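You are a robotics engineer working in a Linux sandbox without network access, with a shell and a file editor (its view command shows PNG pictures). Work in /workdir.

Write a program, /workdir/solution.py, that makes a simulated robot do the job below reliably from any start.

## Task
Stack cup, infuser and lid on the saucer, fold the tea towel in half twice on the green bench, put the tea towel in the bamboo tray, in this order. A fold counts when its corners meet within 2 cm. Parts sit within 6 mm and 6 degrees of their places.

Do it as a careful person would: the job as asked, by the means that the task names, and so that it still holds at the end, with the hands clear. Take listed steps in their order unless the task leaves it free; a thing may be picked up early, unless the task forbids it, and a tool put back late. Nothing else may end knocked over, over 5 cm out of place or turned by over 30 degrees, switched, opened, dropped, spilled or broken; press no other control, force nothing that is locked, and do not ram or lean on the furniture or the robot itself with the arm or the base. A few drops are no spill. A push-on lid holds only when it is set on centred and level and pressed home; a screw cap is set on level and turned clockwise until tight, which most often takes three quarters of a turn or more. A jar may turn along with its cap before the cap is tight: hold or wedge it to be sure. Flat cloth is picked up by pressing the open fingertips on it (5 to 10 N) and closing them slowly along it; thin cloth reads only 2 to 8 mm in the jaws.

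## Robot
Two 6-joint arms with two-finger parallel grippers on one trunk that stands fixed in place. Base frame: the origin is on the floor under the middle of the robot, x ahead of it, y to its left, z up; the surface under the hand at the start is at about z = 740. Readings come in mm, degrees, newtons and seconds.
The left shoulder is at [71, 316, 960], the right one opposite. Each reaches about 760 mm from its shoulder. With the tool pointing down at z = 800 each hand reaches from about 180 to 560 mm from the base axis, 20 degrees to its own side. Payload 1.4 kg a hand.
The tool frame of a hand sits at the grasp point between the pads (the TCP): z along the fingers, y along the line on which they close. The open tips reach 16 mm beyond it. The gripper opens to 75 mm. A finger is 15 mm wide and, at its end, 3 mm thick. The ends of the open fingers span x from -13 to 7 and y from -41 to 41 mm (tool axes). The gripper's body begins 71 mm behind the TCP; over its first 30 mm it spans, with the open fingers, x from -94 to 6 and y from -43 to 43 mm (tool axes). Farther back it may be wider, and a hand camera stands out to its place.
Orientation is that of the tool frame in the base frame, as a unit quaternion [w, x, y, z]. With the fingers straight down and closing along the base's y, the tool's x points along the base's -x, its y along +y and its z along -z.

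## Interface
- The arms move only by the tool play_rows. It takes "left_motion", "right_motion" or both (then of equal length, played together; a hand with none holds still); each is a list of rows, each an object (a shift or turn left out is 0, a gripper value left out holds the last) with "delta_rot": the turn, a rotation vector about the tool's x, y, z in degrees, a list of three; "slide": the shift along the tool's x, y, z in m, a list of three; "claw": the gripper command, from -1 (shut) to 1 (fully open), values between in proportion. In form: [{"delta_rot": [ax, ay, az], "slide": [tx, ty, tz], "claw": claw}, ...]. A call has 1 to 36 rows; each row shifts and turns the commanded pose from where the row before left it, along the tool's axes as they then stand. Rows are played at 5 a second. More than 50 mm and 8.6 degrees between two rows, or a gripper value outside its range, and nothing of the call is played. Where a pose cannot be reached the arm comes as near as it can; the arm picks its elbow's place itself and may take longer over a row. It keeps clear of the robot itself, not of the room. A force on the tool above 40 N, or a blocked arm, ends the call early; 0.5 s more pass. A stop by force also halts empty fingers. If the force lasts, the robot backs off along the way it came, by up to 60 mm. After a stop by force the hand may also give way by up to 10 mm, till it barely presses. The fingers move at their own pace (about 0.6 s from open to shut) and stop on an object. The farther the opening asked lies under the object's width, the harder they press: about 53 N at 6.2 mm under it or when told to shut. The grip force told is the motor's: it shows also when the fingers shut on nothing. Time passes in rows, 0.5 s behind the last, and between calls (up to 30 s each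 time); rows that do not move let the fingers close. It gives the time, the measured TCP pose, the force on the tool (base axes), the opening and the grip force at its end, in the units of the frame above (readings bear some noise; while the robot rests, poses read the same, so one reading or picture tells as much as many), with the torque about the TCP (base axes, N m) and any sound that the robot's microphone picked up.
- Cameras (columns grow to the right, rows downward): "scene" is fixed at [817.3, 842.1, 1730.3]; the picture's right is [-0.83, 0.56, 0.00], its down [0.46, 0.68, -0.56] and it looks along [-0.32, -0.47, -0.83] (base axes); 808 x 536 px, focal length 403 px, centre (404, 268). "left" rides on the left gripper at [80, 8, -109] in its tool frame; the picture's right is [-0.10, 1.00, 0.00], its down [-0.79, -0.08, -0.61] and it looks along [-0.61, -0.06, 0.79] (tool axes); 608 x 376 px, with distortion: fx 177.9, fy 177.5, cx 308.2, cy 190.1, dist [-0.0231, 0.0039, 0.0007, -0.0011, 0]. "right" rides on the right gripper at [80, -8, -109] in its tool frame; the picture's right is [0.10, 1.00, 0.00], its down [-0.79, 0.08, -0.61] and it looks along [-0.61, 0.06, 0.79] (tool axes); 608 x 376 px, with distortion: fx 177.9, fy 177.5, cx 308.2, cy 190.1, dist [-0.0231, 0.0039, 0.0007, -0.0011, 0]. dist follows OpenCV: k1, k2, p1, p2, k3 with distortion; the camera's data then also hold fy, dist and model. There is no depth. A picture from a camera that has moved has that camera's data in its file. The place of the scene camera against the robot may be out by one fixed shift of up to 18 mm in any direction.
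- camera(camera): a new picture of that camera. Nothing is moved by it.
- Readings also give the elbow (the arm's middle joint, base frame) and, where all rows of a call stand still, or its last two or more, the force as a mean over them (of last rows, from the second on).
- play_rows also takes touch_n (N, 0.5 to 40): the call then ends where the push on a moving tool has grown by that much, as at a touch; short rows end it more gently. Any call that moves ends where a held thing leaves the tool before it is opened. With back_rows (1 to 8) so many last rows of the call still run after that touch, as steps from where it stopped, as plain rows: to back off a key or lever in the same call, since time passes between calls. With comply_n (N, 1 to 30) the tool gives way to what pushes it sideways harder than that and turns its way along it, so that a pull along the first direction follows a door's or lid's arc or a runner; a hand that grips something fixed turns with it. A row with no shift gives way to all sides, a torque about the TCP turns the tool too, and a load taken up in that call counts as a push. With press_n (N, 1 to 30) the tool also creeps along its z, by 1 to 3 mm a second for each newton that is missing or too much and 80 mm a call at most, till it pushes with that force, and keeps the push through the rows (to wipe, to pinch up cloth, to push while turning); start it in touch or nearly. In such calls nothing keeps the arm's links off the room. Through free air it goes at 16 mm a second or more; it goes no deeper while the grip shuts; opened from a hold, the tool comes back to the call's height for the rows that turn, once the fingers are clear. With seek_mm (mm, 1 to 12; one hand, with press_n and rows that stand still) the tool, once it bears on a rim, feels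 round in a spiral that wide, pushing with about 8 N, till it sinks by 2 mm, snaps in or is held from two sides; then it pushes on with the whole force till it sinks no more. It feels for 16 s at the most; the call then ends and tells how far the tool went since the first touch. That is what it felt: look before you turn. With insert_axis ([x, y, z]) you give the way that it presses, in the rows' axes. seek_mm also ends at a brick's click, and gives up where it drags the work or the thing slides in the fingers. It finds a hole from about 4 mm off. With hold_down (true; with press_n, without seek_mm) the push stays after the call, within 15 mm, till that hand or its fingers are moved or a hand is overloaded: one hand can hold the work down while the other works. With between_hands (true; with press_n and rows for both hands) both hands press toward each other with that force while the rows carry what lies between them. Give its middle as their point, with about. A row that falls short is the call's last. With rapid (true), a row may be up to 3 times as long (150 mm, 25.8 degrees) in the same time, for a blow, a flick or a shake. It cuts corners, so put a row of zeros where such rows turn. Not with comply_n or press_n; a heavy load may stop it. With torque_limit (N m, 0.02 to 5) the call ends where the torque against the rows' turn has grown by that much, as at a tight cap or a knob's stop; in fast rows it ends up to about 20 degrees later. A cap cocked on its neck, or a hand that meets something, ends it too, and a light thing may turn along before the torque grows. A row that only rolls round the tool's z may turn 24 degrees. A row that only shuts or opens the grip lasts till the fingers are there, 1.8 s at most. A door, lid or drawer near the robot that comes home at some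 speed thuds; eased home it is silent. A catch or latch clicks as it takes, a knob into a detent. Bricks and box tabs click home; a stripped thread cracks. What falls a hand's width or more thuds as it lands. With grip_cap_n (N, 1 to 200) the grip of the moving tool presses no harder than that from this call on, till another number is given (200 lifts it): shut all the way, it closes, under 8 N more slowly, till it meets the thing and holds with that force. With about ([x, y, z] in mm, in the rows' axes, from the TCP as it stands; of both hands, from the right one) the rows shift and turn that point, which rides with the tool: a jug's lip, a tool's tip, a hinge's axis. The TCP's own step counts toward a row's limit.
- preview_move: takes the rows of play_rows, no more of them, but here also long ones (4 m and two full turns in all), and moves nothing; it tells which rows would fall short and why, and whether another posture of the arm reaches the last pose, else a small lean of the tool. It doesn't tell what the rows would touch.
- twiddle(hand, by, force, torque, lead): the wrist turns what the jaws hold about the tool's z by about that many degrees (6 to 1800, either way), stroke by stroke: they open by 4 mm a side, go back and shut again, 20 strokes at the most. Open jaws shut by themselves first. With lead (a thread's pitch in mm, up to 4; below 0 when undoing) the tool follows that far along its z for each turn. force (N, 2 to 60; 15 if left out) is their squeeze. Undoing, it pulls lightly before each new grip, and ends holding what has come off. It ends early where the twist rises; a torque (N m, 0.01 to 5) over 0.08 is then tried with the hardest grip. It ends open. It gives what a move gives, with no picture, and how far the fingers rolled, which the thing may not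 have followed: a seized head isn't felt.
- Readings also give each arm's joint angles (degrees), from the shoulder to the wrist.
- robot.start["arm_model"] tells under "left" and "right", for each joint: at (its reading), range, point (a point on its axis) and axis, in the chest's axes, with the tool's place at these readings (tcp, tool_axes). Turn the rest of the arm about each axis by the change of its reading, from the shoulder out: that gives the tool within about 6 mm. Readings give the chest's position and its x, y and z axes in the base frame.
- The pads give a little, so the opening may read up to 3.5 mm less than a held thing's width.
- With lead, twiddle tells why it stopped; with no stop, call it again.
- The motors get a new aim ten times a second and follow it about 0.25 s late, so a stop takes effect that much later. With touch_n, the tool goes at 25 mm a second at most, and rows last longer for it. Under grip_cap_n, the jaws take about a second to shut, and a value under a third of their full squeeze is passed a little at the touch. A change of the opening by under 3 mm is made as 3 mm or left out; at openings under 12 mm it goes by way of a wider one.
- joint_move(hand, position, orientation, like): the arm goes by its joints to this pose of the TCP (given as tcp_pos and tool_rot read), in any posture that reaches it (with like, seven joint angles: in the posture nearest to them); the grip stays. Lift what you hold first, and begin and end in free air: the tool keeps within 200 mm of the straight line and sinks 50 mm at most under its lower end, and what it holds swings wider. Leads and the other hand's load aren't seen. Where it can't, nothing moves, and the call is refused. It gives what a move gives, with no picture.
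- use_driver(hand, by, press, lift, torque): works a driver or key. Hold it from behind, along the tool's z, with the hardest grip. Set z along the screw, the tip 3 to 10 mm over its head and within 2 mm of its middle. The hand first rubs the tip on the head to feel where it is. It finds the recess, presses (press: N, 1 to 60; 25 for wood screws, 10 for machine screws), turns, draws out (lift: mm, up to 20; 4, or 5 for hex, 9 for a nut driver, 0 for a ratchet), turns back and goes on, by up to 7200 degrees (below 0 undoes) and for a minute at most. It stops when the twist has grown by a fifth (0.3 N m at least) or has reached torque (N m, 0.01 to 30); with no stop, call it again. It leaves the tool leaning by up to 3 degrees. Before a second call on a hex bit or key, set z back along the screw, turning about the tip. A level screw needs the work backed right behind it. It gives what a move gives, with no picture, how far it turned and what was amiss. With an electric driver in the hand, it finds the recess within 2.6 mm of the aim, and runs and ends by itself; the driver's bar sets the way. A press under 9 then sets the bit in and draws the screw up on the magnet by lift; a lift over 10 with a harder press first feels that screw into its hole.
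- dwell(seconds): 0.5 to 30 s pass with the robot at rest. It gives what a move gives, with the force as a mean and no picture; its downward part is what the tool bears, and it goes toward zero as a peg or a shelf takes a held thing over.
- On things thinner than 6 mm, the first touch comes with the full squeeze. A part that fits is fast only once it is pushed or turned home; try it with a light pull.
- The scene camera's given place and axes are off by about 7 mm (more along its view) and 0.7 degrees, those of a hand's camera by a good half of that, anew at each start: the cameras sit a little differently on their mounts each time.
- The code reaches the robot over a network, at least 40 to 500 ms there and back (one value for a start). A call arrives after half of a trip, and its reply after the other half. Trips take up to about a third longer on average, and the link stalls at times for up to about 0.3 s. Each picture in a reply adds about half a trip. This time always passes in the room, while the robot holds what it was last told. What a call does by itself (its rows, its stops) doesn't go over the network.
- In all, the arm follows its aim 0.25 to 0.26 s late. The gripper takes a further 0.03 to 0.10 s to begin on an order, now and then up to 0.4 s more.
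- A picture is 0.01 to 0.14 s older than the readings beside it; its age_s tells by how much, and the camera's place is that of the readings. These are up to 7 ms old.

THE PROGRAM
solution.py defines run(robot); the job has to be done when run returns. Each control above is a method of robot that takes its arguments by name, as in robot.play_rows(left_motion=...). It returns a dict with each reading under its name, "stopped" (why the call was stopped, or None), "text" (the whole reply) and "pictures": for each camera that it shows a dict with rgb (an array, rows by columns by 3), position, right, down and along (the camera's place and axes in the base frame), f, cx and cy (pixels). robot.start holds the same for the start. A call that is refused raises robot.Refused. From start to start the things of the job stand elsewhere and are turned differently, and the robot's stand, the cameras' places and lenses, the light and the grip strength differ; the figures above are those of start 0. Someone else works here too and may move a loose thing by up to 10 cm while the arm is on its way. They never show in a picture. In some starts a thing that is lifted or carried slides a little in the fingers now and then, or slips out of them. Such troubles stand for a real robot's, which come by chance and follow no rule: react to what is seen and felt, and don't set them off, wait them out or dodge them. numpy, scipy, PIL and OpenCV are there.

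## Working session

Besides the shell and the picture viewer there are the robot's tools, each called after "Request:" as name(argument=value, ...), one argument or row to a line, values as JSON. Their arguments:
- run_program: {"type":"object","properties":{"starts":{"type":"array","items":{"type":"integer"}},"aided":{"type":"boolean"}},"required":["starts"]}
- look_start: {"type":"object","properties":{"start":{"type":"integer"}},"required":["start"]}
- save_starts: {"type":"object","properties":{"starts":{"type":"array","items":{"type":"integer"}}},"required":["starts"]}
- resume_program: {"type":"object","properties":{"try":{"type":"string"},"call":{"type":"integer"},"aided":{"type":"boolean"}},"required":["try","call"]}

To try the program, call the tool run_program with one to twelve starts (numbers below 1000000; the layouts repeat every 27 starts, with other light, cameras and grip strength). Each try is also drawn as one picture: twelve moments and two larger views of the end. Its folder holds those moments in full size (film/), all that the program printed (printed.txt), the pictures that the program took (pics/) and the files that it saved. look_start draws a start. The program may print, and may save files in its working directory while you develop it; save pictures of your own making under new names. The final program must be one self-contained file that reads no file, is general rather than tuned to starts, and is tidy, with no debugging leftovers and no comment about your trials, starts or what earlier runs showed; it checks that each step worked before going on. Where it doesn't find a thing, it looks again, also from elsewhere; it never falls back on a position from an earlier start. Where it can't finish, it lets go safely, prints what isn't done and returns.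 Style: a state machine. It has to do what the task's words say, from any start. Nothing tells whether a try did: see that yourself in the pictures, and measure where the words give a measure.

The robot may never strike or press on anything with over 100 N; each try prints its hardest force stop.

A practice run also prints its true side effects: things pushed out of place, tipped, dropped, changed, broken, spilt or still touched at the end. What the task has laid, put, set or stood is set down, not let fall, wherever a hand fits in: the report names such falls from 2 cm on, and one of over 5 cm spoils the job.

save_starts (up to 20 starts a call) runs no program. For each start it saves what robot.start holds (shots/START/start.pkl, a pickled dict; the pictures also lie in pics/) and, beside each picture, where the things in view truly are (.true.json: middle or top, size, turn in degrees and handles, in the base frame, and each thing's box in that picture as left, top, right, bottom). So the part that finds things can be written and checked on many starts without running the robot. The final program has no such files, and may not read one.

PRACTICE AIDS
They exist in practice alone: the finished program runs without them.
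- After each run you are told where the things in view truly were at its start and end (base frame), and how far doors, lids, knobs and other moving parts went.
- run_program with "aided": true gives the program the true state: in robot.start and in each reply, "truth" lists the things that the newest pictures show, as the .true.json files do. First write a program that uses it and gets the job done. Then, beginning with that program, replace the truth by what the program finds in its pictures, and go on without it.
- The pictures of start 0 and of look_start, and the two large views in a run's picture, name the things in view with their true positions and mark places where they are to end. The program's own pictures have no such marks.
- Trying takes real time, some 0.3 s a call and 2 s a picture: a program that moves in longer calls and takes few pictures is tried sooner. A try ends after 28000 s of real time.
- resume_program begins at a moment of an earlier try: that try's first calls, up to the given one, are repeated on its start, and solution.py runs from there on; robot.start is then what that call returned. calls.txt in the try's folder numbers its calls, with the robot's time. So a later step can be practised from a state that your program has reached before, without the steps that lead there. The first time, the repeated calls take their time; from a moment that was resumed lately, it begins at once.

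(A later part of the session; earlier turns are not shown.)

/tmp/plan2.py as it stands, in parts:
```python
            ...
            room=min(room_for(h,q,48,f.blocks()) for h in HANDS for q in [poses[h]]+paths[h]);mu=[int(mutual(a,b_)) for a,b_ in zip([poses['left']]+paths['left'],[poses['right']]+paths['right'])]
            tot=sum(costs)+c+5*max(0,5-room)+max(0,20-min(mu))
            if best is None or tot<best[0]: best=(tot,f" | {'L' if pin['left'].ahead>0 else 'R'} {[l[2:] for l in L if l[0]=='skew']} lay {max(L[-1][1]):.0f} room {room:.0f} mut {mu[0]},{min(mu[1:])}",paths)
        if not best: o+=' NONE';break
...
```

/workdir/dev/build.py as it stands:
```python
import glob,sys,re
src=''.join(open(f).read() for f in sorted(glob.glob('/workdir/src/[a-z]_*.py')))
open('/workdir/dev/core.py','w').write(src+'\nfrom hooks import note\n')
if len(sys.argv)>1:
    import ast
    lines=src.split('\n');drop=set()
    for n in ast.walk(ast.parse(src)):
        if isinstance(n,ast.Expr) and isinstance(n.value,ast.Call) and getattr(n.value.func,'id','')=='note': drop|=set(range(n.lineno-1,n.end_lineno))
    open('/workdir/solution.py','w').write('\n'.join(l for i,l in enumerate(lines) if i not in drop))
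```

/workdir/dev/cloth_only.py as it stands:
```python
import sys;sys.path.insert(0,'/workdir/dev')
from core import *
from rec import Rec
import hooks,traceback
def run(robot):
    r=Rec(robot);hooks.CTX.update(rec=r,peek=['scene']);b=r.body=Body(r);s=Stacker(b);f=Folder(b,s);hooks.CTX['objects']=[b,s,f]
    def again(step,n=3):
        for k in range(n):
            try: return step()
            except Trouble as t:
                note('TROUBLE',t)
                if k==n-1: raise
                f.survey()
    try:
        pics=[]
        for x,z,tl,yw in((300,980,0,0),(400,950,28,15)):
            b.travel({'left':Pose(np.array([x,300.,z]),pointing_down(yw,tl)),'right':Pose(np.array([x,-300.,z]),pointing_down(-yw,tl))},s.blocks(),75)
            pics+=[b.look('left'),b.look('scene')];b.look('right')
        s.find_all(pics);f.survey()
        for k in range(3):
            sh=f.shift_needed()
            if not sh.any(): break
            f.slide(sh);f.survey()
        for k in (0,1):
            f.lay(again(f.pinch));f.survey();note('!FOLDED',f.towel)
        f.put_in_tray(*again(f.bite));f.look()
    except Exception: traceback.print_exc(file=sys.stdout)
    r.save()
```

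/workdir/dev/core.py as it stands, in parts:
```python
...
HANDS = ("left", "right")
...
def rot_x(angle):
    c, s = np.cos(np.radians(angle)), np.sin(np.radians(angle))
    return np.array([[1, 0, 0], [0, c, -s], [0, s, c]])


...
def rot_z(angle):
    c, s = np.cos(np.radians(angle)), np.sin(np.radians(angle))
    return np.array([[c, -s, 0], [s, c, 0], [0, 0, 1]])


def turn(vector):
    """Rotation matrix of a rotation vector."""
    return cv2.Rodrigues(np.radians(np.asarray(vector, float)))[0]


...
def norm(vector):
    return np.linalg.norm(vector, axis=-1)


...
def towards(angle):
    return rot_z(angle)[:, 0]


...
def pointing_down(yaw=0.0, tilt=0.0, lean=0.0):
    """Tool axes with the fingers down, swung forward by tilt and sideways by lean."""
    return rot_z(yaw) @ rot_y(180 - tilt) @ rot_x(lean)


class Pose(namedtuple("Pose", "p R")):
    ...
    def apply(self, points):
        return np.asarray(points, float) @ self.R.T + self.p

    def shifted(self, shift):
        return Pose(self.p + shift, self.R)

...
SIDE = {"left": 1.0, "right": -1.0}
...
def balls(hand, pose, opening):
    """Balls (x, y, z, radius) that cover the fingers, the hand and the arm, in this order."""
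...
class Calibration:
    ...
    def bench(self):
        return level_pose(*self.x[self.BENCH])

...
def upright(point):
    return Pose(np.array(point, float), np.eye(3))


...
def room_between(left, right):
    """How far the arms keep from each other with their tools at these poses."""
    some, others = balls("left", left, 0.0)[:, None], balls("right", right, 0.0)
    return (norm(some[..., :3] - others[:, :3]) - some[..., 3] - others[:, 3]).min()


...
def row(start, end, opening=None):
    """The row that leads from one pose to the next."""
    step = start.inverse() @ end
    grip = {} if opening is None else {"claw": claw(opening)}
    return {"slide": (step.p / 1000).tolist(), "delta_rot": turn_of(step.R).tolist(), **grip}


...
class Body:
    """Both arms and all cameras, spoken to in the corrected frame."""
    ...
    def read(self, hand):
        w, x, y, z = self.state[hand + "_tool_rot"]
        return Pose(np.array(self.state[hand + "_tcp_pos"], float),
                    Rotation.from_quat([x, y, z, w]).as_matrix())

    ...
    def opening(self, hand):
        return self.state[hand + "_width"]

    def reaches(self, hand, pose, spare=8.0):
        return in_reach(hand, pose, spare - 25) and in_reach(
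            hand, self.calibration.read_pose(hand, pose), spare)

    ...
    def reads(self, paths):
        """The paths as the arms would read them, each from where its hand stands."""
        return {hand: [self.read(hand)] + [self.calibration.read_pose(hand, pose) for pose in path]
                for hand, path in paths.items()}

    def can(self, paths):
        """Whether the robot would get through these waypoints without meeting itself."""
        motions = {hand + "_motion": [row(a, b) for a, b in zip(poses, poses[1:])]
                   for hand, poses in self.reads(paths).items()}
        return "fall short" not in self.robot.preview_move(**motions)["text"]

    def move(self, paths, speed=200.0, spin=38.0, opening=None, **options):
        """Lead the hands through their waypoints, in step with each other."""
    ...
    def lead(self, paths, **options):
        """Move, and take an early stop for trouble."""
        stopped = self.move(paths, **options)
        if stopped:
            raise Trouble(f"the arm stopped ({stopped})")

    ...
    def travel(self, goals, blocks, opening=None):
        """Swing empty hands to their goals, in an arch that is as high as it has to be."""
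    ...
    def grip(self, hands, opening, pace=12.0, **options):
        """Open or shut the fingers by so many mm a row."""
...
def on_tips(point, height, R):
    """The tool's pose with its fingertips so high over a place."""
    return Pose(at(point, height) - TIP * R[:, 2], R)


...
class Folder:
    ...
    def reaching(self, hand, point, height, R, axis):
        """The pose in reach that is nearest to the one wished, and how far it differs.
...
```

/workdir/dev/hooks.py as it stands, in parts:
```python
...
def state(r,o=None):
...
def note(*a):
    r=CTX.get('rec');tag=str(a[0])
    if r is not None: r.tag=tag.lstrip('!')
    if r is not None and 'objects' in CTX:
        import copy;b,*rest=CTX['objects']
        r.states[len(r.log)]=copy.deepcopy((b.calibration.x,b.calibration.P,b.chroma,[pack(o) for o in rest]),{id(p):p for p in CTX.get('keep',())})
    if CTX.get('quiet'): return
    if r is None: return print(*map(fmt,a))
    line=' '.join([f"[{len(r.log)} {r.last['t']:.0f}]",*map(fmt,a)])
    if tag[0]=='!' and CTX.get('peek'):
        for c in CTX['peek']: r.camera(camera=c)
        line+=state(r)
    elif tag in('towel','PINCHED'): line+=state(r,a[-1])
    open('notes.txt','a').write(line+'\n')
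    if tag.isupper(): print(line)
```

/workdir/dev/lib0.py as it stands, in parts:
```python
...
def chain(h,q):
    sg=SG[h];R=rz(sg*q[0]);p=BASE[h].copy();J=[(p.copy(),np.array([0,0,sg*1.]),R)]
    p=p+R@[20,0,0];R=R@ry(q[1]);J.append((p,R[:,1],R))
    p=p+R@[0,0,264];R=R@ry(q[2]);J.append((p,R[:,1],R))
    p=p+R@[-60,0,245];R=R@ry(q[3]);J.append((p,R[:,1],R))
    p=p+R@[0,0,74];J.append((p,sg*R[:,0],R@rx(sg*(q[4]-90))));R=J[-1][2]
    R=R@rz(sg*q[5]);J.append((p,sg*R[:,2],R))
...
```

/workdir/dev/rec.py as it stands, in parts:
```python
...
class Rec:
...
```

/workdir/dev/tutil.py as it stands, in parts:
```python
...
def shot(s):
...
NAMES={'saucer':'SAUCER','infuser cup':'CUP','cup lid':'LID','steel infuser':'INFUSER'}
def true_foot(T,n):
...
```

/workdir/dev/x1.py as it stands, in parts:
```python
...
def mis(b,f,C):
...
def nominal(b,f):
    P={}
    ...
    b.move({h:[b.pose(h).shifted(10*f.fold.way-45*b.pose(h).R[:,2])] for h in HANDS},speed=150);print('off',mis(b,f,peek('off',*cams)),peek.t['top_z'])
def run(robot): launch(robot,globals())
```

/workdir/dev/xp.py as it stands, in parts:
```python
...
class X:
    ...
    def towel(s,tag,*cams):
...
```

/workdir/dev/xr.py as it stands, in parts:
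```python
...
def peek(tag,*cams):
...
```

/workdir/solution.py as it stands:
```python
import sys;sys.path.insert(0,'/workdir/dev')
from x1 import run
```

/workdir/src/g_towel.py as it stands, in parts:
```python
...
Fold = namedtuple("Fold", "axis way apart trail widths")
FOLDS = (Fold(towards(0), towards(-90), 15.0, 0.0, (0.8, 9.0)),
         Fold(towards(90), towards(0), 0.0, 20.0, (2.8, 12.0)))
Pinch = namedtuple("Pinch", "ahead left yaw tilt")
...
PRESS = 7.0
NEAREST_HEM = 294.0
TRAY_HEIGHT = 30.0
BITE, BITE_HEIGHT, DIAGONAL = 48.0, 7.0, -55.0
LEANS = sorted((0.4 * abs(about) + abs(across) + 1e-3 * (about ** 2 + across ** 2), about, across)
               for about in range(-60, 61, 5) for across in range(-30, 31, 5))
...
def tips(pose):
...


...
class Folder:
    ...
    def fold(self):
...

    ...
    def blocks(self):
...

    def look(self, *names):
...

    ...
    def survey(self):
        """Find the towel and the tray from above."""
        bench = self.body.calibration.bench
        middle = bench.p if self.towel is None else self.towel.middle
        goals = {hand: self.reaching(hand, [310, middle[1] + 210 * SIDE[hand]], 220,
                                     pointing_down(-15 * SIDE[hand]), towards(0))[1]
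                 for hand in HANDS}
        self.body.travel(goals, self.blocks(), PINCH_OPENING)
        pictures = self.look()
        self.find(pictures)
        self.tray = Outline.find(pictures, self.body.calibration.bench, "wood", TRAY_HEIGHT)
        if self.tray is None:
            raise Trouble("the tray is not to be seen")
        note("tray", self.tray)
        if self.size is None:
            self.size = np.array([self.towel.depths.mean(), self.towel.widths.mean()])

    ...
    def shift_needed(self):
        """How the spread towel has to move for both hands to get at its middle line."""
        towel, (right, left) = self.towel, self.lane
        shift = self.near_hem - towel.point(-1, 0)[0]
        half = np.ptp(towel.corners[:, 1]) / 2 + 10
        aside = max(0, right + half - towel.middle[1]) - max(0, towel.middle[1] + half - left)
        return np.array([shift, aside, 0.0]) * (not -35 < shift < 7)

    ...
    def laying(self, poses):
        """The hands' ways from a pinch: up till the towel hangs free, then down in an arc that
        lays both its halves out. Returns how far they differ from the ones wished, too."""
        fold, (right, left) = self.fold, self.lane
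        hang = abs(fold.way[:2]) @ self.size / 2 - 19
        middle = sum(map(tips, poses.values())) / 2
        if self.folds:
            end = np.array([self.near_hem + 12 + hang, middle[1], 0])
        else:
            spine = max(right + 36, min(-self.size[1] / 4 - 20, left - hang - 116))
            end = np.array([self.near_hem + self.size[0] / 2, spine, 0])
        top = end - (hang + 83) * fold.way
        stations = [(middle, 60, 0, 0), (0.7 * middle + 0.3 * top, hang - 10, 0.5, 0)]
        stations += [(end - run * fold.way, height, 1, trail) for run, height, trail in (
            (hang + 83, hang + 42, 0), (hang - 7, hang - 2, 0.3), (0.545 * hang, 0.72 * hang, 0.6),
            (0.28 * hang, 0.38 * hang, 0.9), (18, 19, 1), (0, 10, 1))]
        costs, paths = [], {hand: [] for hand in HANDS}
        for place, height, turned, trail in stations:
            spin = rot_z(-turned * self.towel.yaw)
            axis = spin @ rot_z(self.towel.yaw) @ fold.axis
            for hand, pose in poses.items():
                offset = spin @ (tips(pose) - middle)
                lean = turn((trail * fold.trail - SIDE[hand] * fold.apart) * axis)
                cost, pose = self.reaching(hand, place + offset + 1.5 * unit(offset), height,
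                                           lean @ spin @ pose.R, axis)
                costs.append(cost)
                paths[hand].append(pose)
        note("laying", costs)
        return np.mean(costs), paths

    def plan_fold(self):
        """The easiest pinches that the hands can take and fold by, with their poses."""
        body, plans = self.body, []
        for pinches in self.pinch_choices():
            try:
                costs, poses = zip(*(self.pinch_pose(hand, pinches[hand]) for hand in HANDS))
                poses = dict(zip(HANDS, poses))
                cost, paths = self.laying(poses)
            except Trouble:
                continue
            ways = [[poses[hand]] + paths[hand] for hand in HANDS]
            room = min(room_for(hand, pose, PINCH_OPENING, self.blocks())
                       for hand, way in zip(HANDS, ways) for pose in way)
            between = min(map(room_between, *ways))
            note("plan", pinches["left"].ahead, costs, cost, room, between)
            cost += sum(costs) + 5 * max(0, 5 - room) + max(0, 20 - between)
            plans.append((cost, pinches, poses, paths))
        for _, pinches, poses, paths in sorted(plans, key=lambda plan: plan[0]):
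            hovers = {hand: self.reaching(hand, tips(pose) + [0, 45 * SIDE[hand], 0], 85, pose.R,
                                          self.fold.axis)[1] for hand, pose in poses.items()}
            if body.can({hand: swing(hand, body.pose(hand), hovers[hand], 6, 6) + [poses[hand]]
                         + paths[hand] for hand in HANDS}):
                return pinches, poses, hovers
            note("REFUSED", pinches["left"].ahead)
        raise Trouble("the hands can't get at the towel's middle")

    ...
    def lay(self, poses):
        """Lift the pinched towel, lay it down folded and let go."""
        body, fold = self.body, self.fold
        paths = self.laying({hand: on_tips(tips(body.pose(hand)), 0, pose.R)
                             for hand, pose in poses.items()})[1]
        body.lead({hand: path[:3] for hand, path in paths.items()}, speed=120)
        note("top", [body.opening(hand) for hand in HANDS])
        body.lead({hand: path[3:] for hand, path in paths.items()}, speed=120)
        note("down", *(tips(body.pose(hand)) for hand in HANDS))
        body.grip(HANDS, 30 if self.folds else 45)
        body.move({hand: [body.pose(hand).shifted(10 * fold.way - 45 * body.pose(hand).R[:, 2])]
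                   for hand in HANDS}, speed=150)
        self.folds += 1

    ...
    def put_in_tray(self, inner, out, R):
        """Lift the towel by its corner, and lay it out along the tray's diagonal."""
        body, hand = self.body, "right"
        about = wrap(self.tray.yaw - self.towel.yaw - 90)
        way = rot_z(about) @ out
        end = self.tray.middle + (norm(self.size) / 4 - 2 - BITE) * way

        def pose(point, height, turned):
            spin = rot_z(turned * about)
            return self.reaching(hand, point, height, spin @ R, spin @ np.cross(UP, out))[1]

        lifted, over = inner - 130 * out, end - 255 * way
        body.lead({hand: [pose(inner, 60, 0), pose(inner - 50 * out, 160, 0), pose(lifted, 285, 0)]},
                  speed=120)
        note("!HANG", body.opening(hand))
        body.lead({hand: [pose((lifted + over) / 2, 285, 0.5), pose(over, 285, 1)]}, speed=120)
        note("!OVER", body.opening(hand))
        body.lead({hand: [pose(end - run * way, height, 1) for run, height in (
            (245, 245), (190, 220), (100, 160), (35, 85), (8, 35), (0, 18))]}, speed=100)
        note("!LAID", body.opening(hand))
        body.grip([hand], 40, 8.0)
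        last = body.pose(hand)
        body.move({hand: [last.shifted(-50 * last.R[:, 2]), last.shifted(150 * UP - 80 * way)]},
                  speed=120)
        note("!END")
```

```bash
cd /workdir
python3 - <<'EOF'
p='/workdir/src/g_towel.py';s=open(p).read()
a=s.index("        top = end - (hang + 83)");b=s.index("        costs, paths = [], {hand")
s=s[:a]+'''        stations = [(end - (share * hang + run) * fold.way, rest * hang + height, 1, trail)
                    for share, run, rest, height, trail in LAYING]
        stations[:0] = (middle, 60, 0, 0), (0.7 * middle + 0.3 * stations[0][0], hang - 10, 0.5, 0)
'''+s[b:]
s=s.replace("self.near_hem + 12 + hang","self.near_hem + 40 + hang")
s=s.replace("LEANS = sorted","""LAYING = ((1, 85, 1, 38, 0), (1, 48, 1, -2, 0.3), (0.545, 45, 0.72, 0, 0.6), (0.28, 42, 0.38, 0, 0.9),
          (0, 52, 0, 20, 1), (0, 0, 0, 11, 1))
LEANS = sorted""")
open(p,'w').write(s)
p='/workdir/dev/x1.py';s=open(p).read()
s=s.replace("def run(robot)",'''def lay(b,f,L=None,speed=120,trail=None,apart=None,extra=(),cams=(),top=True):
    if L: core.LAYING=L
    F=list(core.FOLDS);k=f.folds
    if trail is not None: F[k]=F[k]._replace(trail=trail)
    if apart is not None: F[k]=F[k]._replace(apart=apart)
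    core.FOLDS=F
    paths=f.laying(nominal(b,f))[1];n=len(paths['left'])
    for i,j in((0,3),(3,n-1),(n-1,n)):
        b.lead({h:p[i:j] for h,p in paths.items()},speed=speed);C=peek(f's{j}',*cams);print(j,len(b.robot.log),[I(tips(b.pose(h))) for h in HANDS],mis(b,f,C),I(C[:,1-f.folds]))
    for e in extra:
        b.lead({h:[b.pose(h).shifted(e*f.fold.way)] for h in HANDS},speed=speed);C=peek('extra');print('extra',mis(b,f,C),I(C[:,1-f.folds]))
    b.grip(HANDS,30 if f.folds else 45)
    b.move({h:[b.pose(h).shifted(10*f.fold.way-45*b.pose(h).R[:,2])] for h in HANDS},speed=150);print('off',mis(b,f,peek('off',*HANDS)),peek.t['top_z'])
def run(robot)''')
open(p,'w').write(s)
EOF
python3 dev/build.py
cat > dev/queue.txt <<'EOF'
dict(run='044_start17',call=60,do='lay',extra=(20,))
dict(run='044_start5',call=71,do='lay',extra=(20,))
dict(run='044_start5',call=45,do='lay',extra=(20,))
EOF
```

```text
(no output)
```

Request:
resume_program(
  try="044_start17",
  call=60,
  aided=true,
)

```text
start 17: the program ran to its end; ended at 79 s after 13 calls; force stops 0; side effects: none; picture: runs/047_start17/film.png
truly, at the start (base frame, mm): saucer middle [460.0, 343.0, 748.0], turned -80.0 degrees; infuser cup middle [242.0, 377.0, 776.0], turned 62.0 degrees; steel infuser middle [599.0, 383.0, 769.0], turned 141.0 degrees; cup lid middle [731.0, 358.0, 755.0], turned 56.0 degrees; tea towel middle [378.0, -3.0, 741.0], its own corners [[230.0, -234.0, 741.0], [540.0, -228.0, 741.0], [529.0, 230.0, 741.0], [215.0, 221.0, 743.0]], 99% lying open; green bench top [545.0, 0.0, 740.0], turned -90.0 degrees; linen tray top [395.0, -370.0, 745.0], turned -90.0 degrees; bamboo tray middle [395.0, -370.0, 755.0], turned -90.0 degrees
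truly, at the end (base frame, mm): saucer middle [460.0, 343.0, 748.0], turned -80.0 degrees; infuser cup middle [242.0, 377.0, 776.0], turned 62.0 degrees; steel infuser middle [599.0, 383.0, 769.0], turned 141.0 degrees; cup lid middle [731.0, 358.0, 755.0], turned 56.0 degrees; tea towel middle [439.0, -54.0, 742.0], its own corners [[273.0, 43.0, 741.0], [588.0, 64.0, 741.0], [596.0, 63.0, 742.0], [280.0, 52.0, 745.0]], 52% lying open; green bench top [545.0, 0.0, 740.0], turned -90.0 degrees; linen tray top [395.0, -370.0, 745.0], turned -90.0 degrees; bamboo tray middle [395.0, -370.0, 755.0], turned -90.0 degrees
VARIANT dict(run='044_start17',call=60,do='lay',extra=(20,))
3 62 ['[325,160,985]', '[575,160,974]'] near[-7,-9,4] far[-13,-11,-12] z[31,15,27,27] [142,157,168,151]
7 64 ['[319,-83,762]', '[571,-77,758]'] near[-8,-19,-2] far[-10,-1,-2] z[1,1,3,3] [103,136,137,122]
8 66 ['[322,-138,751]', '[575,-133,748]'] near[-7,-9,-4] far[-8,1,-1] z[1,1,2,5] [61,84,83,70]
extra near[-7,-8,-4] far[-8,1,-1] z[1,1,2,5] [42,64,63,50]
off near[-7,-9,-4] far[-8,1,-1] z[1,1,2,5] 755.0
```

Request:
resume_program(
  try="044_start5",
  call=71,
  aided=true,
)

```text
start 5: the program ran to its end; ended at 128 s after 13 calls; force stops 0; side effects: none; picture: runs/048_start5/film.png
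truly, at the start (base frame, mm): saucer middle [473.0, 415.0, 748.0], turned -103.0 degrees; infuser cup middle [319.0, 376.0, 776.0], turned 65.0 degrees; steel infuser middle [652.0, 495.0, 769.0], turned -136.0 degrees; cup lid middle [688.0, 261.0, 755.0], turned -98.0 degrees; tea towel middle [427.0, 63.0, 741.0], its own corners [[295.0, -177.0, 741.0], [604.0, -150.0, 741.0], [561.0, 306.0, 741.0], [249.0, 275.0, 743.0]], 99% lying open; green bench top [595.0, 50.0, 740.0], turned -90.0 degrees; linen tray top [445.0, -320.0, 745.0], turned -90.0 degrees; bamboo tray middle [445.0, -320.0, 755.0], turned -90.0 degrees
truly, at the end (base frame, mm): saucer middle [473.0, 415.0, 748.0], turned -103.0 degrees; steel infuser middle [652.0, 495.0, 769.0], turned -136.0 degrees; cup lid middle [688.0, 261.0, 755.0], turned -98.0 degrees; tea towel middle [413.0, -43.0, 745.0], its own corners [[331.0, 59.0, 744.0], [333.0, 52.0, 742.0], [343.0, 69.0, 741.0], [330.0, 68.0, 747.0]], 26% lying open; green bench top [595.0, 50.0, 740.0], turned -90.0 degrees; linen tray top [445.0, -320.0, 745.0], turned -90.0 degrees; bamboo tray middle [445.0, -320.0, 755.0], turned -90.0 degrees
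VARIANT dict(run='044_start5',call=71,do='lay',extra=(20,))
3 73 ['[249,35,909]', '[250,-117,910]'] outer[51,1,5] inner[45,-4,0] gap 51 z[25,25,31,26] [225,270,272,221]
7 75 ['[417,36,762]', '[420,-121,760]'] outer[27,2,-4] inner[12,-6,-1] gap 27 z[2,1,1,5] [275,287,300,273]
8 77 ['[459,37,755]', '[467,-119,753]'] outer[12,1,-6] inner[1,-6,-2] gap 20 z[4,2,1,7] [317,318,328,316]
extra outer[13,1,-6] inner[1,-6,-2] gap 20 z[4,2,1,7] [336,337,348,335]
off outer[13,1,-6] inner[2,-7,-2] gap 20 z[4,2,1,7] 771.0
```

Request:
resume_program(
  try="044_start5",
  call=45,
  aided=true,
)

```text
start 5: the program ran to its end; ended at 85 s after 13 calls; force stops 0; side effects: tea towel is still touched; picture: runs/049_start5/film.png
truly, at the start (base frame, mm): saucer middle [473.0, 415.0, 748.0], turned -103.0 degrees; infuser cup middle [319.0, 376.0, 776.0], turned 65.0 degrees; steel infuser middle [652.0, 495.0, 769.0], turned -136.0 degrees; cup lid middle [688.0, 261.0, 755.0], turned -98.0 degrees; tea towel middle [427.0, 63.0, 741.0], its own corners [[295.0, -177.0, 741.0], [604.0, -150.0, 741.0], [561.0, 306.0, 741.0], [249.0, 275.0, 743.0]], 99% lying open; green bench top [595.0, 50.0, 740.0], turned -90.0 degrees; linen tray top [445.0, -320.0, 745.0], turned -90.0 degrees; bamboo tray middle [445.0, -320.0, 755.0], turned -90.0 degrees
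truly, at the end (base frame, mm): saucer middle [473.0, 415.0, 748.0], turned -103.0 degrees; infuser cup middle [319.0, 376.0, 776.0], turned 65.0 degrees; steel infuser middle [652.0, 495.0, 769.0], turned -136.0 degrees; cup lid middle [688.0, 261.0, 755.0], turned -98.0 degrees; tea towel middle [453.0, -52.0, 742.0], its own corners [[303.0, 61.0, 741.0], [618.0, 44.0, 742.0], [613.0, 56.0, 743.0], [297.0, 64.0, 745.0]], 50% lying open; green bench top [595.0, 50.0, 740.0], turned -90.0 degrees; linen tray top [445.0, -320.0, 745.0], turned -90.0 degrees; bamboo tray middle [445.0, -320.0, 755.0], turned -90.0 degrees
VARIANT dict(run='044_start5',call=45,do='lay',extra=(20,))
3 47 ['[574,163,976]', '[323,161,983]'] near[7,-12,-2] far[3,-7,3] z[28,17,14,30] [159,156,163,171]
7 49 ['[572,-87,764]', '[321,-81,761]'] near[3,-10,-4] far[3,-12,-1] z[1,2,3,5] [123,101,113,133]
8 51 ['[578,-136,754]', '[327,-132,751]'] near[5,-3,-4] far[4,-12,-1] z[1,2,3,5] [79,61,73,82]
extra near[6,-4,-4] far[5,-12,-1] z[1,2,3,5] [60,39,51,64]
off near[6,-3,-4] far[5,-12,-1] z[1,2,3,5] 758.0
```

```bash
cd /workdir
python3 - <<'EOF'
p='/workdir/dev/x1.py';s=open(p).read()
s=s.replace("def run(robot)",'''def chain(b,f,back=0,steps=(),release=30):
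    """lay with the end moved back, then steps (drag, height, lean left, lean right)"""
    P=nominal(b,f);paths=f.laying(P)[1];fold=f.fold;yaw=f.towel.yaw
    paths={h:p[:2]+[f.reaching(h,tips(q)-back*fold.way,tips(q)[2]-740,q.R,fold.axis)[1] for q in p[2:]] for h,p in paths.items()}
    b.lead({h:p[:3] for h,p in paths.items()},speed=120);b.lead({h:p[3:] for h,p in paths.items()},speed=120)
    C=peek('laid');print([I(tips(b.pose(h))) for h in HANDS],mis(b,f,C));T={h:tips(paths[h][-1]) for h in HANDS}
    for d,z,*leans in steps:
        for share in(.15,1):
            G={h:f.reaching(h,T[h]+share*d*fold.way,z,turn(l*fold.axis)@rot_z(-yaw)@P[h].R,fold.axis) for h,l in zip(HANDS,leans)}
            st=b.move({h:[g[1]] for h,g in G.items()},speed=80)
        T={h:T[h]+d*fold.way for h in HANDS};C=peek('step')
        print((d,z,*leans),st or '',[round(g[0]) for g in G.values()],[I(tips(b.pose(h))) for h in HANDS],[b.opening(h) for h in HANDS],mis(b,f,C))
    b.grip(HANDS,release)
    b.move({h:[b.pose(h).shifted(10*f.fold.way-45*b.pose(h).R[:,2])] for h in HANDS},speed=150);print('off',mis(b,f,peek('off',*HANDS)),peek.t['top_z'])
def run(robot)''')
open(p,'w').write(s)
EOF
cat > dev/queue.txt <<'EOF'
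dict(run='044_start17',call=60,do='chain',back=75,steps=((20,4,-15,15),(20,10,0,15),(20,10,20,20),(20,4,20,20)),release=45)
dict(run='044_start5',call=71,do='chain',back=30,steps=((20,6,20,20),(20,12,40,40),(20,7,40,40),(20,7,55,55)),release=20)
EOF
```

```text
(no output)
```

Request:
resume_program(
  try="044_start17",
  call=60,
  aided=true,
)

```text
start 17: the program ran to its end; ended at 88 s after 20 calls; force stops 0; side effects: none; picture: runs/050_start17/film.png
truly, at the start (base frame, mm): saucer middle [460.0, 343.0, 748.0], turned -80.0 degrees; infuser cup middle [242.0, 377.0, 776.0], turned 62.0 degrees; steel infuser middle [599.0, 383.0, 769.0], turned 141.0 degrees; cup lid middle [731.0, 358.0, 755.0], turned 56.0 degrees; tea towel middle [378.0, -3.0, 741.0], its own corners [[230.0, -234.0, 741.0], [540.0, -228.0, 741.0], [529.0, 230.0, 741.0], [215.0, 221.0, 743.0]], 99% lying open; green bench top [545.0, 0.0, 740.0], turned -90.0 degrees; linen tray top [395.0, -370.0, 745.0], turned -90.0 degrees; bamboo tray middle [395.0, -370.0, 755.0], turned -90.0 degrees
truly, at the end (base frame, mm): saucer middle [460.0, 343.0, 748.0], turned -80.0 degrees; infuser cup middle [242.0, 377.0, 776.0], turned 62.0 degrees; steel infuser middle [599.0, 383.0, 769.0], turned 141.0 degrees; cup lid middle [731.0, 358.0, 755.0], turned 56.0 degrees; tea towel middle [444.0, -28.0, 741.0], its own corners [[283.0, 77.0, 741.0], [598.0, 85.0, 741.0], [604.0, 84.0, 742.0], [288.0, 81.0, 745.0]], 52% lying open; green bench top [545.0, 0.0, 740.0], turned -90.0 degrees; linen tray top [395.0, -370.0, 745.0], turned -90.0 degrees; bamboo tray middle [395.0, -370.0, 755.0], turned -90.0 degrees
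VARIANT dict(run='044_start17',call=60,do='chain',back=75,steps=((20,4,-15,15),(20,10,0,15),(20,10,20,20),(20,4,20,20)),release=45)
['[320,-63,755]', '[573,-53,748]'] near[-7,-12,-3] far[-9,0,-1] z[1,1,2,4]
(20, 4, -15, 15)  [0, 0] ['[327,-82,746]', '[580,-75,747]'] [2.1, 1.8] near[-8,-11,-3] far[-9,0,-1] z[1,1,2,4]
(20, 10, 0, 15)  [0, 0] ['[318,-99,747]', '[573,-101,748]'] [2.1, 1.8] near[-6,-8,-4] far[-8,1,-1] z[1,1,2,5]
(20, 10, 20, 20)  [2, 0] ['[323,-117,748]', '[576,-118,750]'] [2.1, 1.8] near[-6,-7,-4] far[-7,1,-1] z[1,1,2,5]
(20, 4, 20, 20)  [4, 0] ['[324,-131,747]', '[578,-132,746]'] [2.1, 1.8] near[-4,-5,-4] far[-6,0,-1] z[1,1,2,5]
off near[-5,-4,-4] far[-6,1,-1] z[1,1,2,5] 754.0
```

Request:
resume_program(
  try="044_start5",
  call=71,
  aided=true,
)

```text
start 5: the program ran to its end; ended at 138 s after 20 calls; force stops 0; side effects: none; picture: runs/051_start5/film.png
truly, at the start (base frame, mm): saucer middle [473.0, 415.0, 748.0], turned -103.0 degrees; infuser cup middle [319.0, 376.0, 776.0], turned 65.0 degrees; steel infuser middle [652.0, 495.0, 769.0], turned -136.0 degrees; cup lid middle [688.0, 261.0, 755.0], turned -98.0 degrees; tea towel middle [427.0, 63.0, 741.0], its own corners [[295.0, -177.0, 741.0], [604.0, -150.0, 741.0], [561.0, 306.0, 741.0], [249.0, 275.0, 743.0]], 99% lying open; green bench top [595.0, 50.0, 740.0], turned -90.0 degrees; linen tray top [445.0, -320.0, 745.0], turned -90.0 degrees; bamboo tray middle [445.0, -320.0, 755.0], turned -90.0 degrees
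truly, at the end (base frame, mm): saucer middle [473.0, 415.0, 748.0], turned -103.0 degrees; cup lid middle [688.0, 261.0, 755.0], turned -98.0 degrees; tea towel middle [454.0, -34.0, 745.0], its own corners [[386.0, 76.0, 744.0], [383.0, 69.0, 743.0], [393.0, 85.0, 741.0], [387.0, 86.0, 748.0]], 26% lying open; green bench top [595.0, 50.0, 740.0], turned -90.0 degrees; linen tray top [445.0, -320.0, 745.0], turned -90.0 degrees; bamboo tray middle [445.0, -320.0, 755.0], turned -90.0 degrees
VARIANT dict(run='044_start5',call=71,do='chain',back=30,steps=((20,6,20,20),(20,12,40,40),(20,7,40,40),(20,7,55,55)),release=20)
['[431,37,755]', '[437,-121,751]'] outer[10,1,-7] inner[2,-6,-1] gap 19 z[4,3,1,8]
(20, 6, 20, 20)  [0, 0] ['[447,36,752]', '[460,-119,746]'] [3.0, 3.7] outer[8,0,-7] inner[-1,-7,-1] gap 19 z[4,3,1,8]
(20, 12, 40, 40)  [11, 11] ['[479,35,750]', '[482,-118,752]'] [3.0, 3.7] outer[6,-1,-7] inner[-3,-7,-1] gap 19 z[4,3,1,8]
(20, 7, 40, 40)  [13, 13] ['[490,36,748]', '[495,-117,747]'] [3.0, 3.7] outer[6,-1,-7] inner[-3,-7,-1] gap 19 z[4,3,1,8]
(20, 7, 55, 55)  [22, 22] ['[518,34,746]', '[518,-118,746]'] [2.6, 3.7] outer[5,-1,-7] inner[-3,-7,-1] gap 19 z[4,3,1,8]
off outer[6,-1,-7] inner[-3,-7,-1] gap 19 z[4,3,1,8] 772.0
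```

```bash
cd /workdir
cat > dev/x2.py <<'EOF'
from xr import *
def run(robot):
    r=Rec(robot);b=r.body=Body(r);rng=np.random.default_rng(0);out=[]
    b.move({h:[Pose(np.array([380,230.*SIDE[h],950]),pointing_down(0,15))] for h in HANDS},opening=48)
    while len(out)<170:
        y=rng.uniform(-230,90);yaw=rng.uniform(-5,6);z=rng.choice([0,8,60]);far=rng.choice(HANDS,p=[.3,.7]);P={};par=[y,yaw,z,far]
        for h in HANDS:
            s=1 if h==far else -1;l=rng.uniform(-10,25) if z else 0;sp=rng.uniform(0,12)*(z==0 or rng.random()<.3)
            P[h]=on_tips(np.array([452,y,0])+s*122*towards(yaw),z,rot_x(l)@pointing_down(yaw-SIDE[h]*sp,32+rng.uniform(0,6) if s>0 else 25));par+=[l,sp]
        if not all(b.reaches(h,P[h]) for h in HANDS): continue
        m=room_between(P['left'],P['right'])
        if not -45<m<15: continue
        paths={h:[Pose(P[h].p+[0,70*SIDE[h],50],rot_x(-25*SIDE[h])@P[h].R),P[h]] for h in HANDS}
        motions={h+'_motion':[row(a,c) for a,c in zip(p,p[1:])] for h,p in b.reads(paths).items()}
        out.append((m,par,P,{h:p[-1] for h,p in b.reads(paths).items()},r.preview_move(**motions)['text']))
    pickle.dump([(m,par,{h:tuple(p) for h,p in P.items()},{h:tuple(p) for h,p in Q.items()},t) for m,par,P,Q,t in out],open('prev.pkl','wb'))
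EOF
echo "import sys;sys.path.insert(0,'/workdir/dev')
from x2 import run" > solution.py
```

```text
(no output)
```

Request:
run_program(
  starts=[17],
  aided=true,
)

```text
start 17: the program ran to its end; ended at 42 s after 171 calls; force stops 0; side effects: none; picture: runs/052_start17/film.png
truly, at the start (base frame, mm): saucer middle [460.0, 343.0, 748.0], turned -80.0 degrees; infuser cup middle [242.0, 377.0, 776.0], turned 62.0 degrees; steel infuser middle [599.0, 383.0, 769.0], turned 141.0 degrees; cup lid middle [731.0, 358.0, 755.0], turned 56.0 degrees; tea towel middle [378.0, -3.0, 741.0], its own corners [[230.0, -234.0, 741.0], [540.0, -228.0, 741.0], [529.0, 230.0, 741.0], [215.0, 221.0, 743.0]], 99% lying open; green bench top [545.0, 0.0, 740.0], turned -90.0 degrees; linen tray top [395.0, -370.0, 745.0], turned -90.0 degrees; bamboo tray middle [395.0, -370.0, 755.0], turned -90.0 degrees
truly, at the end (base frame, mm): saucer middle [460.0, 343.0, 748.0], turned -80.0 degrees; infuser cup middle [242.0, 377.0, 776.0], turned 62.0 degrees; steel infuser middle [599.0, 383.0, 769.0], turned 141.0 degrees; cup lid middle [731.0, 358.0, 755.0], turned 56.0 degrees; tea towel middle [378.0, -3.0, 741.0], its own corners [[230.0, -234.0, 741.0], [540.0, -228.0, 741.0], [529.0, 230.0, 741.0], [215.0, 221.0, 743.0]], 99% lying open; green bench top [545.0, 0.0, 740.0], turned -90.0 degrees; linen tray top [395.0, -370.0, 745.0], turned -90.0 degrees; bamboo tray middle [395.0, -370.0, 755.0], turned -90.0 degrees
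```

```bash
cd /workdir; cat > /tmp/pv.py <<'EOF'
import sys,pickle,glob,re;sys.path.insert(0,'/workdir/dev')
from tutil import *
from collections import Counter
D=pickle.load(open(glob.glob('/workdir/runs/052*/prev.pkl')[0],'rb'))
print(Counter(re.sub(r'[\d.]+','#',t)[:260] for *_,t in D).most_common(6))
rows=[]
for m,par,P,Q,t in D:
    A=balls('left',Pose(*Q['left']),0)[:,None];B=balls('right',Pose(*Q['right']),0);G=norm(A[...,:3]-B[:,:3])-A[...,3]-B[:,3];i=np.unravel_index(G.argmin(),G.shape)
    rows.append((round(G.min()),'X' if 'fall short' in t else '.',tuple(map(int,i))))
for k in sorted({r[2] for r in rows}): print(k,' '.join(f'{r[0]}{r[1]}' for r in sorted(rows) if r[2]==k))
EOF
python3 /tmp/pv.py
```

```text
[('every row is in reach', 164), ('right hand would fall short: row # (row #: the arm would meet the other arm; short by # mm and # degrees; another posture of the arm reaches the last pose)', 4), ('left hand would fall short: row # (row #: the arm would meet the other arm; short by # mm and # degrees; another posture of the arm reaches the last pose)\nright hand would fall short: row # (row #: the arm would meet the other arm; short by # mm and # degrees;', 1), ('left hand would fall short: row # (row #: the arm would meet the other arm; short by # mm and # degrees; another posture of the arm reaches the last pose)', 1)]
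(16, 19) 19.
(16, 20) -25. -14. -10. -7. -6. -5. -2. -2. -2. -1. 0. 3. 3. 3. 3. 4. 5. 5. 5. 5. 5. 6. 6. 6. 7. 7. 7. 7. 8. 8. 8. 8. 8. 8. 9. 9. 9. 9. 10. 10. 10. 11. 11. 11. 11. 11. 11. 11. 12. 12. 12. 13. 13. 13. 13. 14. 14. 14. 15. 15. 15. 16. 16. 16. 16. 16. 16. 16. 17. 17. 17.
(18, 20) -5. -1. 2. 12. 13.
(18, 21) -45. -43. -43. -42. -39X -37X -35X -32. -31X -28. -27. -24. -23. -21. -20. -18. -17. -17. -14. -14. -14. -14. -12. -11. -11. -10. -10. -9. -9. -8. -7. -6. -5. -5. -5. -3. -3. -2. -2. -1. 1. 2. 2. 2. 3. 3. 3. 4. 5. 5. 6. 7. 8. 10. 11. 12. 13. 14. 14.
(20, 16) -22. -20. -16. -15. -13. -11. -2. 1. 2. 2. 3. 3. 4. 4. 5. 6. 6. 7. 8. 9. 9. 10. 10. 11. 11. 13. 14. 14.
(21, 16) -30. -30X -9.
(21, 18) -42X -30. -9.
```

```bash
cd /workdir
python3 - <<'EOF'
p='/workdir/src/g_towel.py';s=open(p).read()
s=s.replace('''FOLDS = (Fold(towards(0), towards(-90), 15.0, 0.0, (0.8, 9.0)),
         Fold(towards(90), towards(0), 0.0, 20.0, (2.8, 12.0)))''','''FOLDS = (Fold(towards(0), towards(-90), 15.0, {"left": 22.0, "right": 8.0}, (0.8, 9.0)),
         Fold(towards(90), towards(0), 0.0, {"left": 30.0, "right": 30.0}, (2.8, 12.0)))''')
a=s.index("LAYING = ");b=s.index("LEANS = sorted")
s=s[:a]+'''LAYING = ((1, 72, 1, 30, 0), (1, 48, 1, -2, 0.2), (0.545, 45, 0.72, 0, 0.5), (0.28, 42, 0.38, 0, 0.8),
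          (0, 52, 0, 16, 1), (0, 35, 0, 7, 1), (0, 0, 0, 6, 1))
'''+s[b:]
s=s.replace("lean = turn((trail * fold.trail - SIDE[hand] * fold.apart) * axis)","lean = turn((trail * fold.trail[hand] - (1 - trail) * SIDE[hand] * fold.apart) * axis)")
s=s.replace("min(-self.size[1] / 4 - 20, left - hang - 116)","min(SPINE_Y, left - hang - 116)")
s=s.replace("NEAREST_HEM = 294.0","NEAREST_HEM, SPINE_Y = 294.0, -105.0")
s=s.replace("cost += sum(costs) + 5 * max(0, 5 - room) + max(0, 20 - between)","cost += sum(costs) + 5 * max(0, -room) + 5 * max(0, -20 - between)\n            cost += 10 * (pinches[\"left\"].ahead > 0)")
s=s.replace("return np.array([shift, aside, 0.0]) * (not -35 < shift < 7)","return np.array([shift + 8 * np.sign(shift), aside, 0.0]) * (not -35 < shift < 7)")
s=s.replace('''        body.lead({hand: path[3:] for hand, path in paths.items()}, speed=120)
''','''        body.lead({hand: path[3:-2] for hand, path in paths.items()}, speed=120)
        body.lead({hand: path[-2:] for hand, path in paths.items()}, speed=70)
''').replace("body.grip(HANDS, 30 if self.folds else 45)","body.grip(HANDS, 26)")
s=s.replace('''        if self.size is None:
            self.size =''','''        if not self.folds:
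            self.size =''')
open(p,'w').write(s)
p='/workdir/dev/hooks.py';s=open(p).read()
s=s.replace("    if tag.isupper(): print(line)","    if tag.isupper(): print(line if tag!='PINCHED' else ' '.join(line.split()[:5]))")
open(p,'w').write(s)
p='/workdir/dev/cloth_only.py';s=open(p).read()
a=s.index("        pics=[]");b=s.index("        for k in range(3):\n            sh")
s=s[:a]+'''        from tutil import shot,true_foot,NAMES
        import os,core;T=shot(int(os.getcwd().split('start')[-1])%27)[1]
        for n,k in NAMES.items(): s.where[getattr(core,k)]=upright(b.calibration.bench.apply(true_foot(T,n)-T['green bench']['top']))
        s.handle=T['infuser cup']['yaw']
        b.travel({h:Pose(np.array([400,300.*SIDE[h],950]),pointing_down(15*SIDE[h],28)) for h in HANDS},s.blocks(),75);f.look();f.survey()
'''+s[b:]
s=s.replace("note('!FOLDED',f.towel)","note('FOLDED',f.towel,hooks.state(r))")
open(p,'w').write(s)
p='/workdir/src/g_towel.py';s=open(p).read()
s=s.replace('note("!HANG"','note("hang"').replace('note("!OVER"','note("over"').replace('note("!LAID"','note("!laid"')
open(p,'w').write(s)
EOF
python3 dev/build.py; cp dev/cloth_only.py solution.py;  sed -i 's/+5\*max(0,5-room)+max(0,20-min(mu))/+5*max(0,-room)+5*max(0,-20-min(mu))+10*(pin["left"].ahead>0)/; s/lay {max(L\[-1\]\[1\]):.0f}/lay {max(L[-1][1]):.0f} end{np.round(L[-1][1][-2:]).astype(int)}/' /tmp/plan2.py; python3 /tmp/plan2.py 0,3,4,5,7,8,18,21,22,23,24 | cut -c1-190
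```

```text
0 b[595  50] sh[36.  0.] | R [(0, 0, 0), (6, 0, 0)] lay 15 end[2 0] room 6 mut -1,-9 | R [(0, 0, 0), (0, 0, 0)] lay 4 end[4 4] room 41 mut 52,53 0.1s
3 b[545   0] sh[-0.  0.] | R [(0, 0, 0), (4, 0, 0)] lay 15 end[2 0] room 5 mut -12,-8 | R [(0, 0, 0), (0, 0, 0)] lay 4 end[4 4] room 35 mut 52,53 0.1s
4 b[ 545 -200] sh[73.  0.] | R [(14, 0, 0), (0, 0, 0)] lay 15 end[15  0] room -11 mut 38,-9 | R [(0, 0, 0), (0, 0, 0)] lay 13 end[13  4] room 5 mut 52,55 0.1s
5 b[595  50] sh[30.  0.] | R [(0, 0, 0), (8, 0, 0)] lay 13 end[2 0] room 6 mut -21,-13 | R [(0, 0, 0), (0, 0, 0)] lay 4 end[4 4] room 41 mut 52,53 0.1s
7 b[545  50] sh[-0. -0.] | R [(0, 0, 0), (6, 0, 0)] lay 15 end[2 0] room 6 mut -18,-9 | R [(0, 0, 0), (0, 0, 0)] lay 4 end[4 4] room 41 mut 52,53 0.1s
8 b[545 -50] sh[ 60. -24.] | R [(0, 0, 0), (0, 0, 0)] lay 15 end[4 0] room 6 mut 18,-11 | R [(0, 0, 0), (0, 0, 0)] lay 6 end[6 4] room 4 mut 52,54 0.1s
18 b[ 545 -100] sh[60.  0.] | R [(0, 0, 0), (0, 0, 0)] lay 11 end[8 0] room 6 mut 15,-16 | R [(0, 0, 0), (0, 0, 0)] lay 8 end[8 4] room 7 mut 52,55 0.1s
21 b[ 595 -100] sh[-0.  0.] | R [(0, 0, 0), (0, 0, 0)] lay 13 end[6 0] room 5 mut 23,-13 | R [(0, 0, 0), (0, 0, 0)] lay 6 end[6 4] room 4 mut 52,55 0.1s
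22 b[545   0] sh[-0.  0.] | R [(0, 0, 0), (2, 0, 0)] lay 18 end[2 0] room 5 mut 28,-9 | R [(0, 0, 0), (0, 0, 0)] lay 4 end[4 4] room 55 mut 52,53 0.1s
23 b[ 645 -150] sh[-52.   0.] | R [(0, 0, 0), (0, 0, 0)] lay 13 end[13  0] room 15 mut 17,-24 | R [(0, 0, 0), (0, 0, 0)] lay 11 end[11  4] room 34 mut 52,55 0.2s
24 b[ 595 -100] sh[0. 0.] | R [(0, 0, 0), (0, 0, 0)] lay 13 end[6 0] room 2 mut 30,-13 | R [(0, 0, 0), (0, 0, 0)] lay 6 end[6 4] room 4 mut 52,55 0.1s
```

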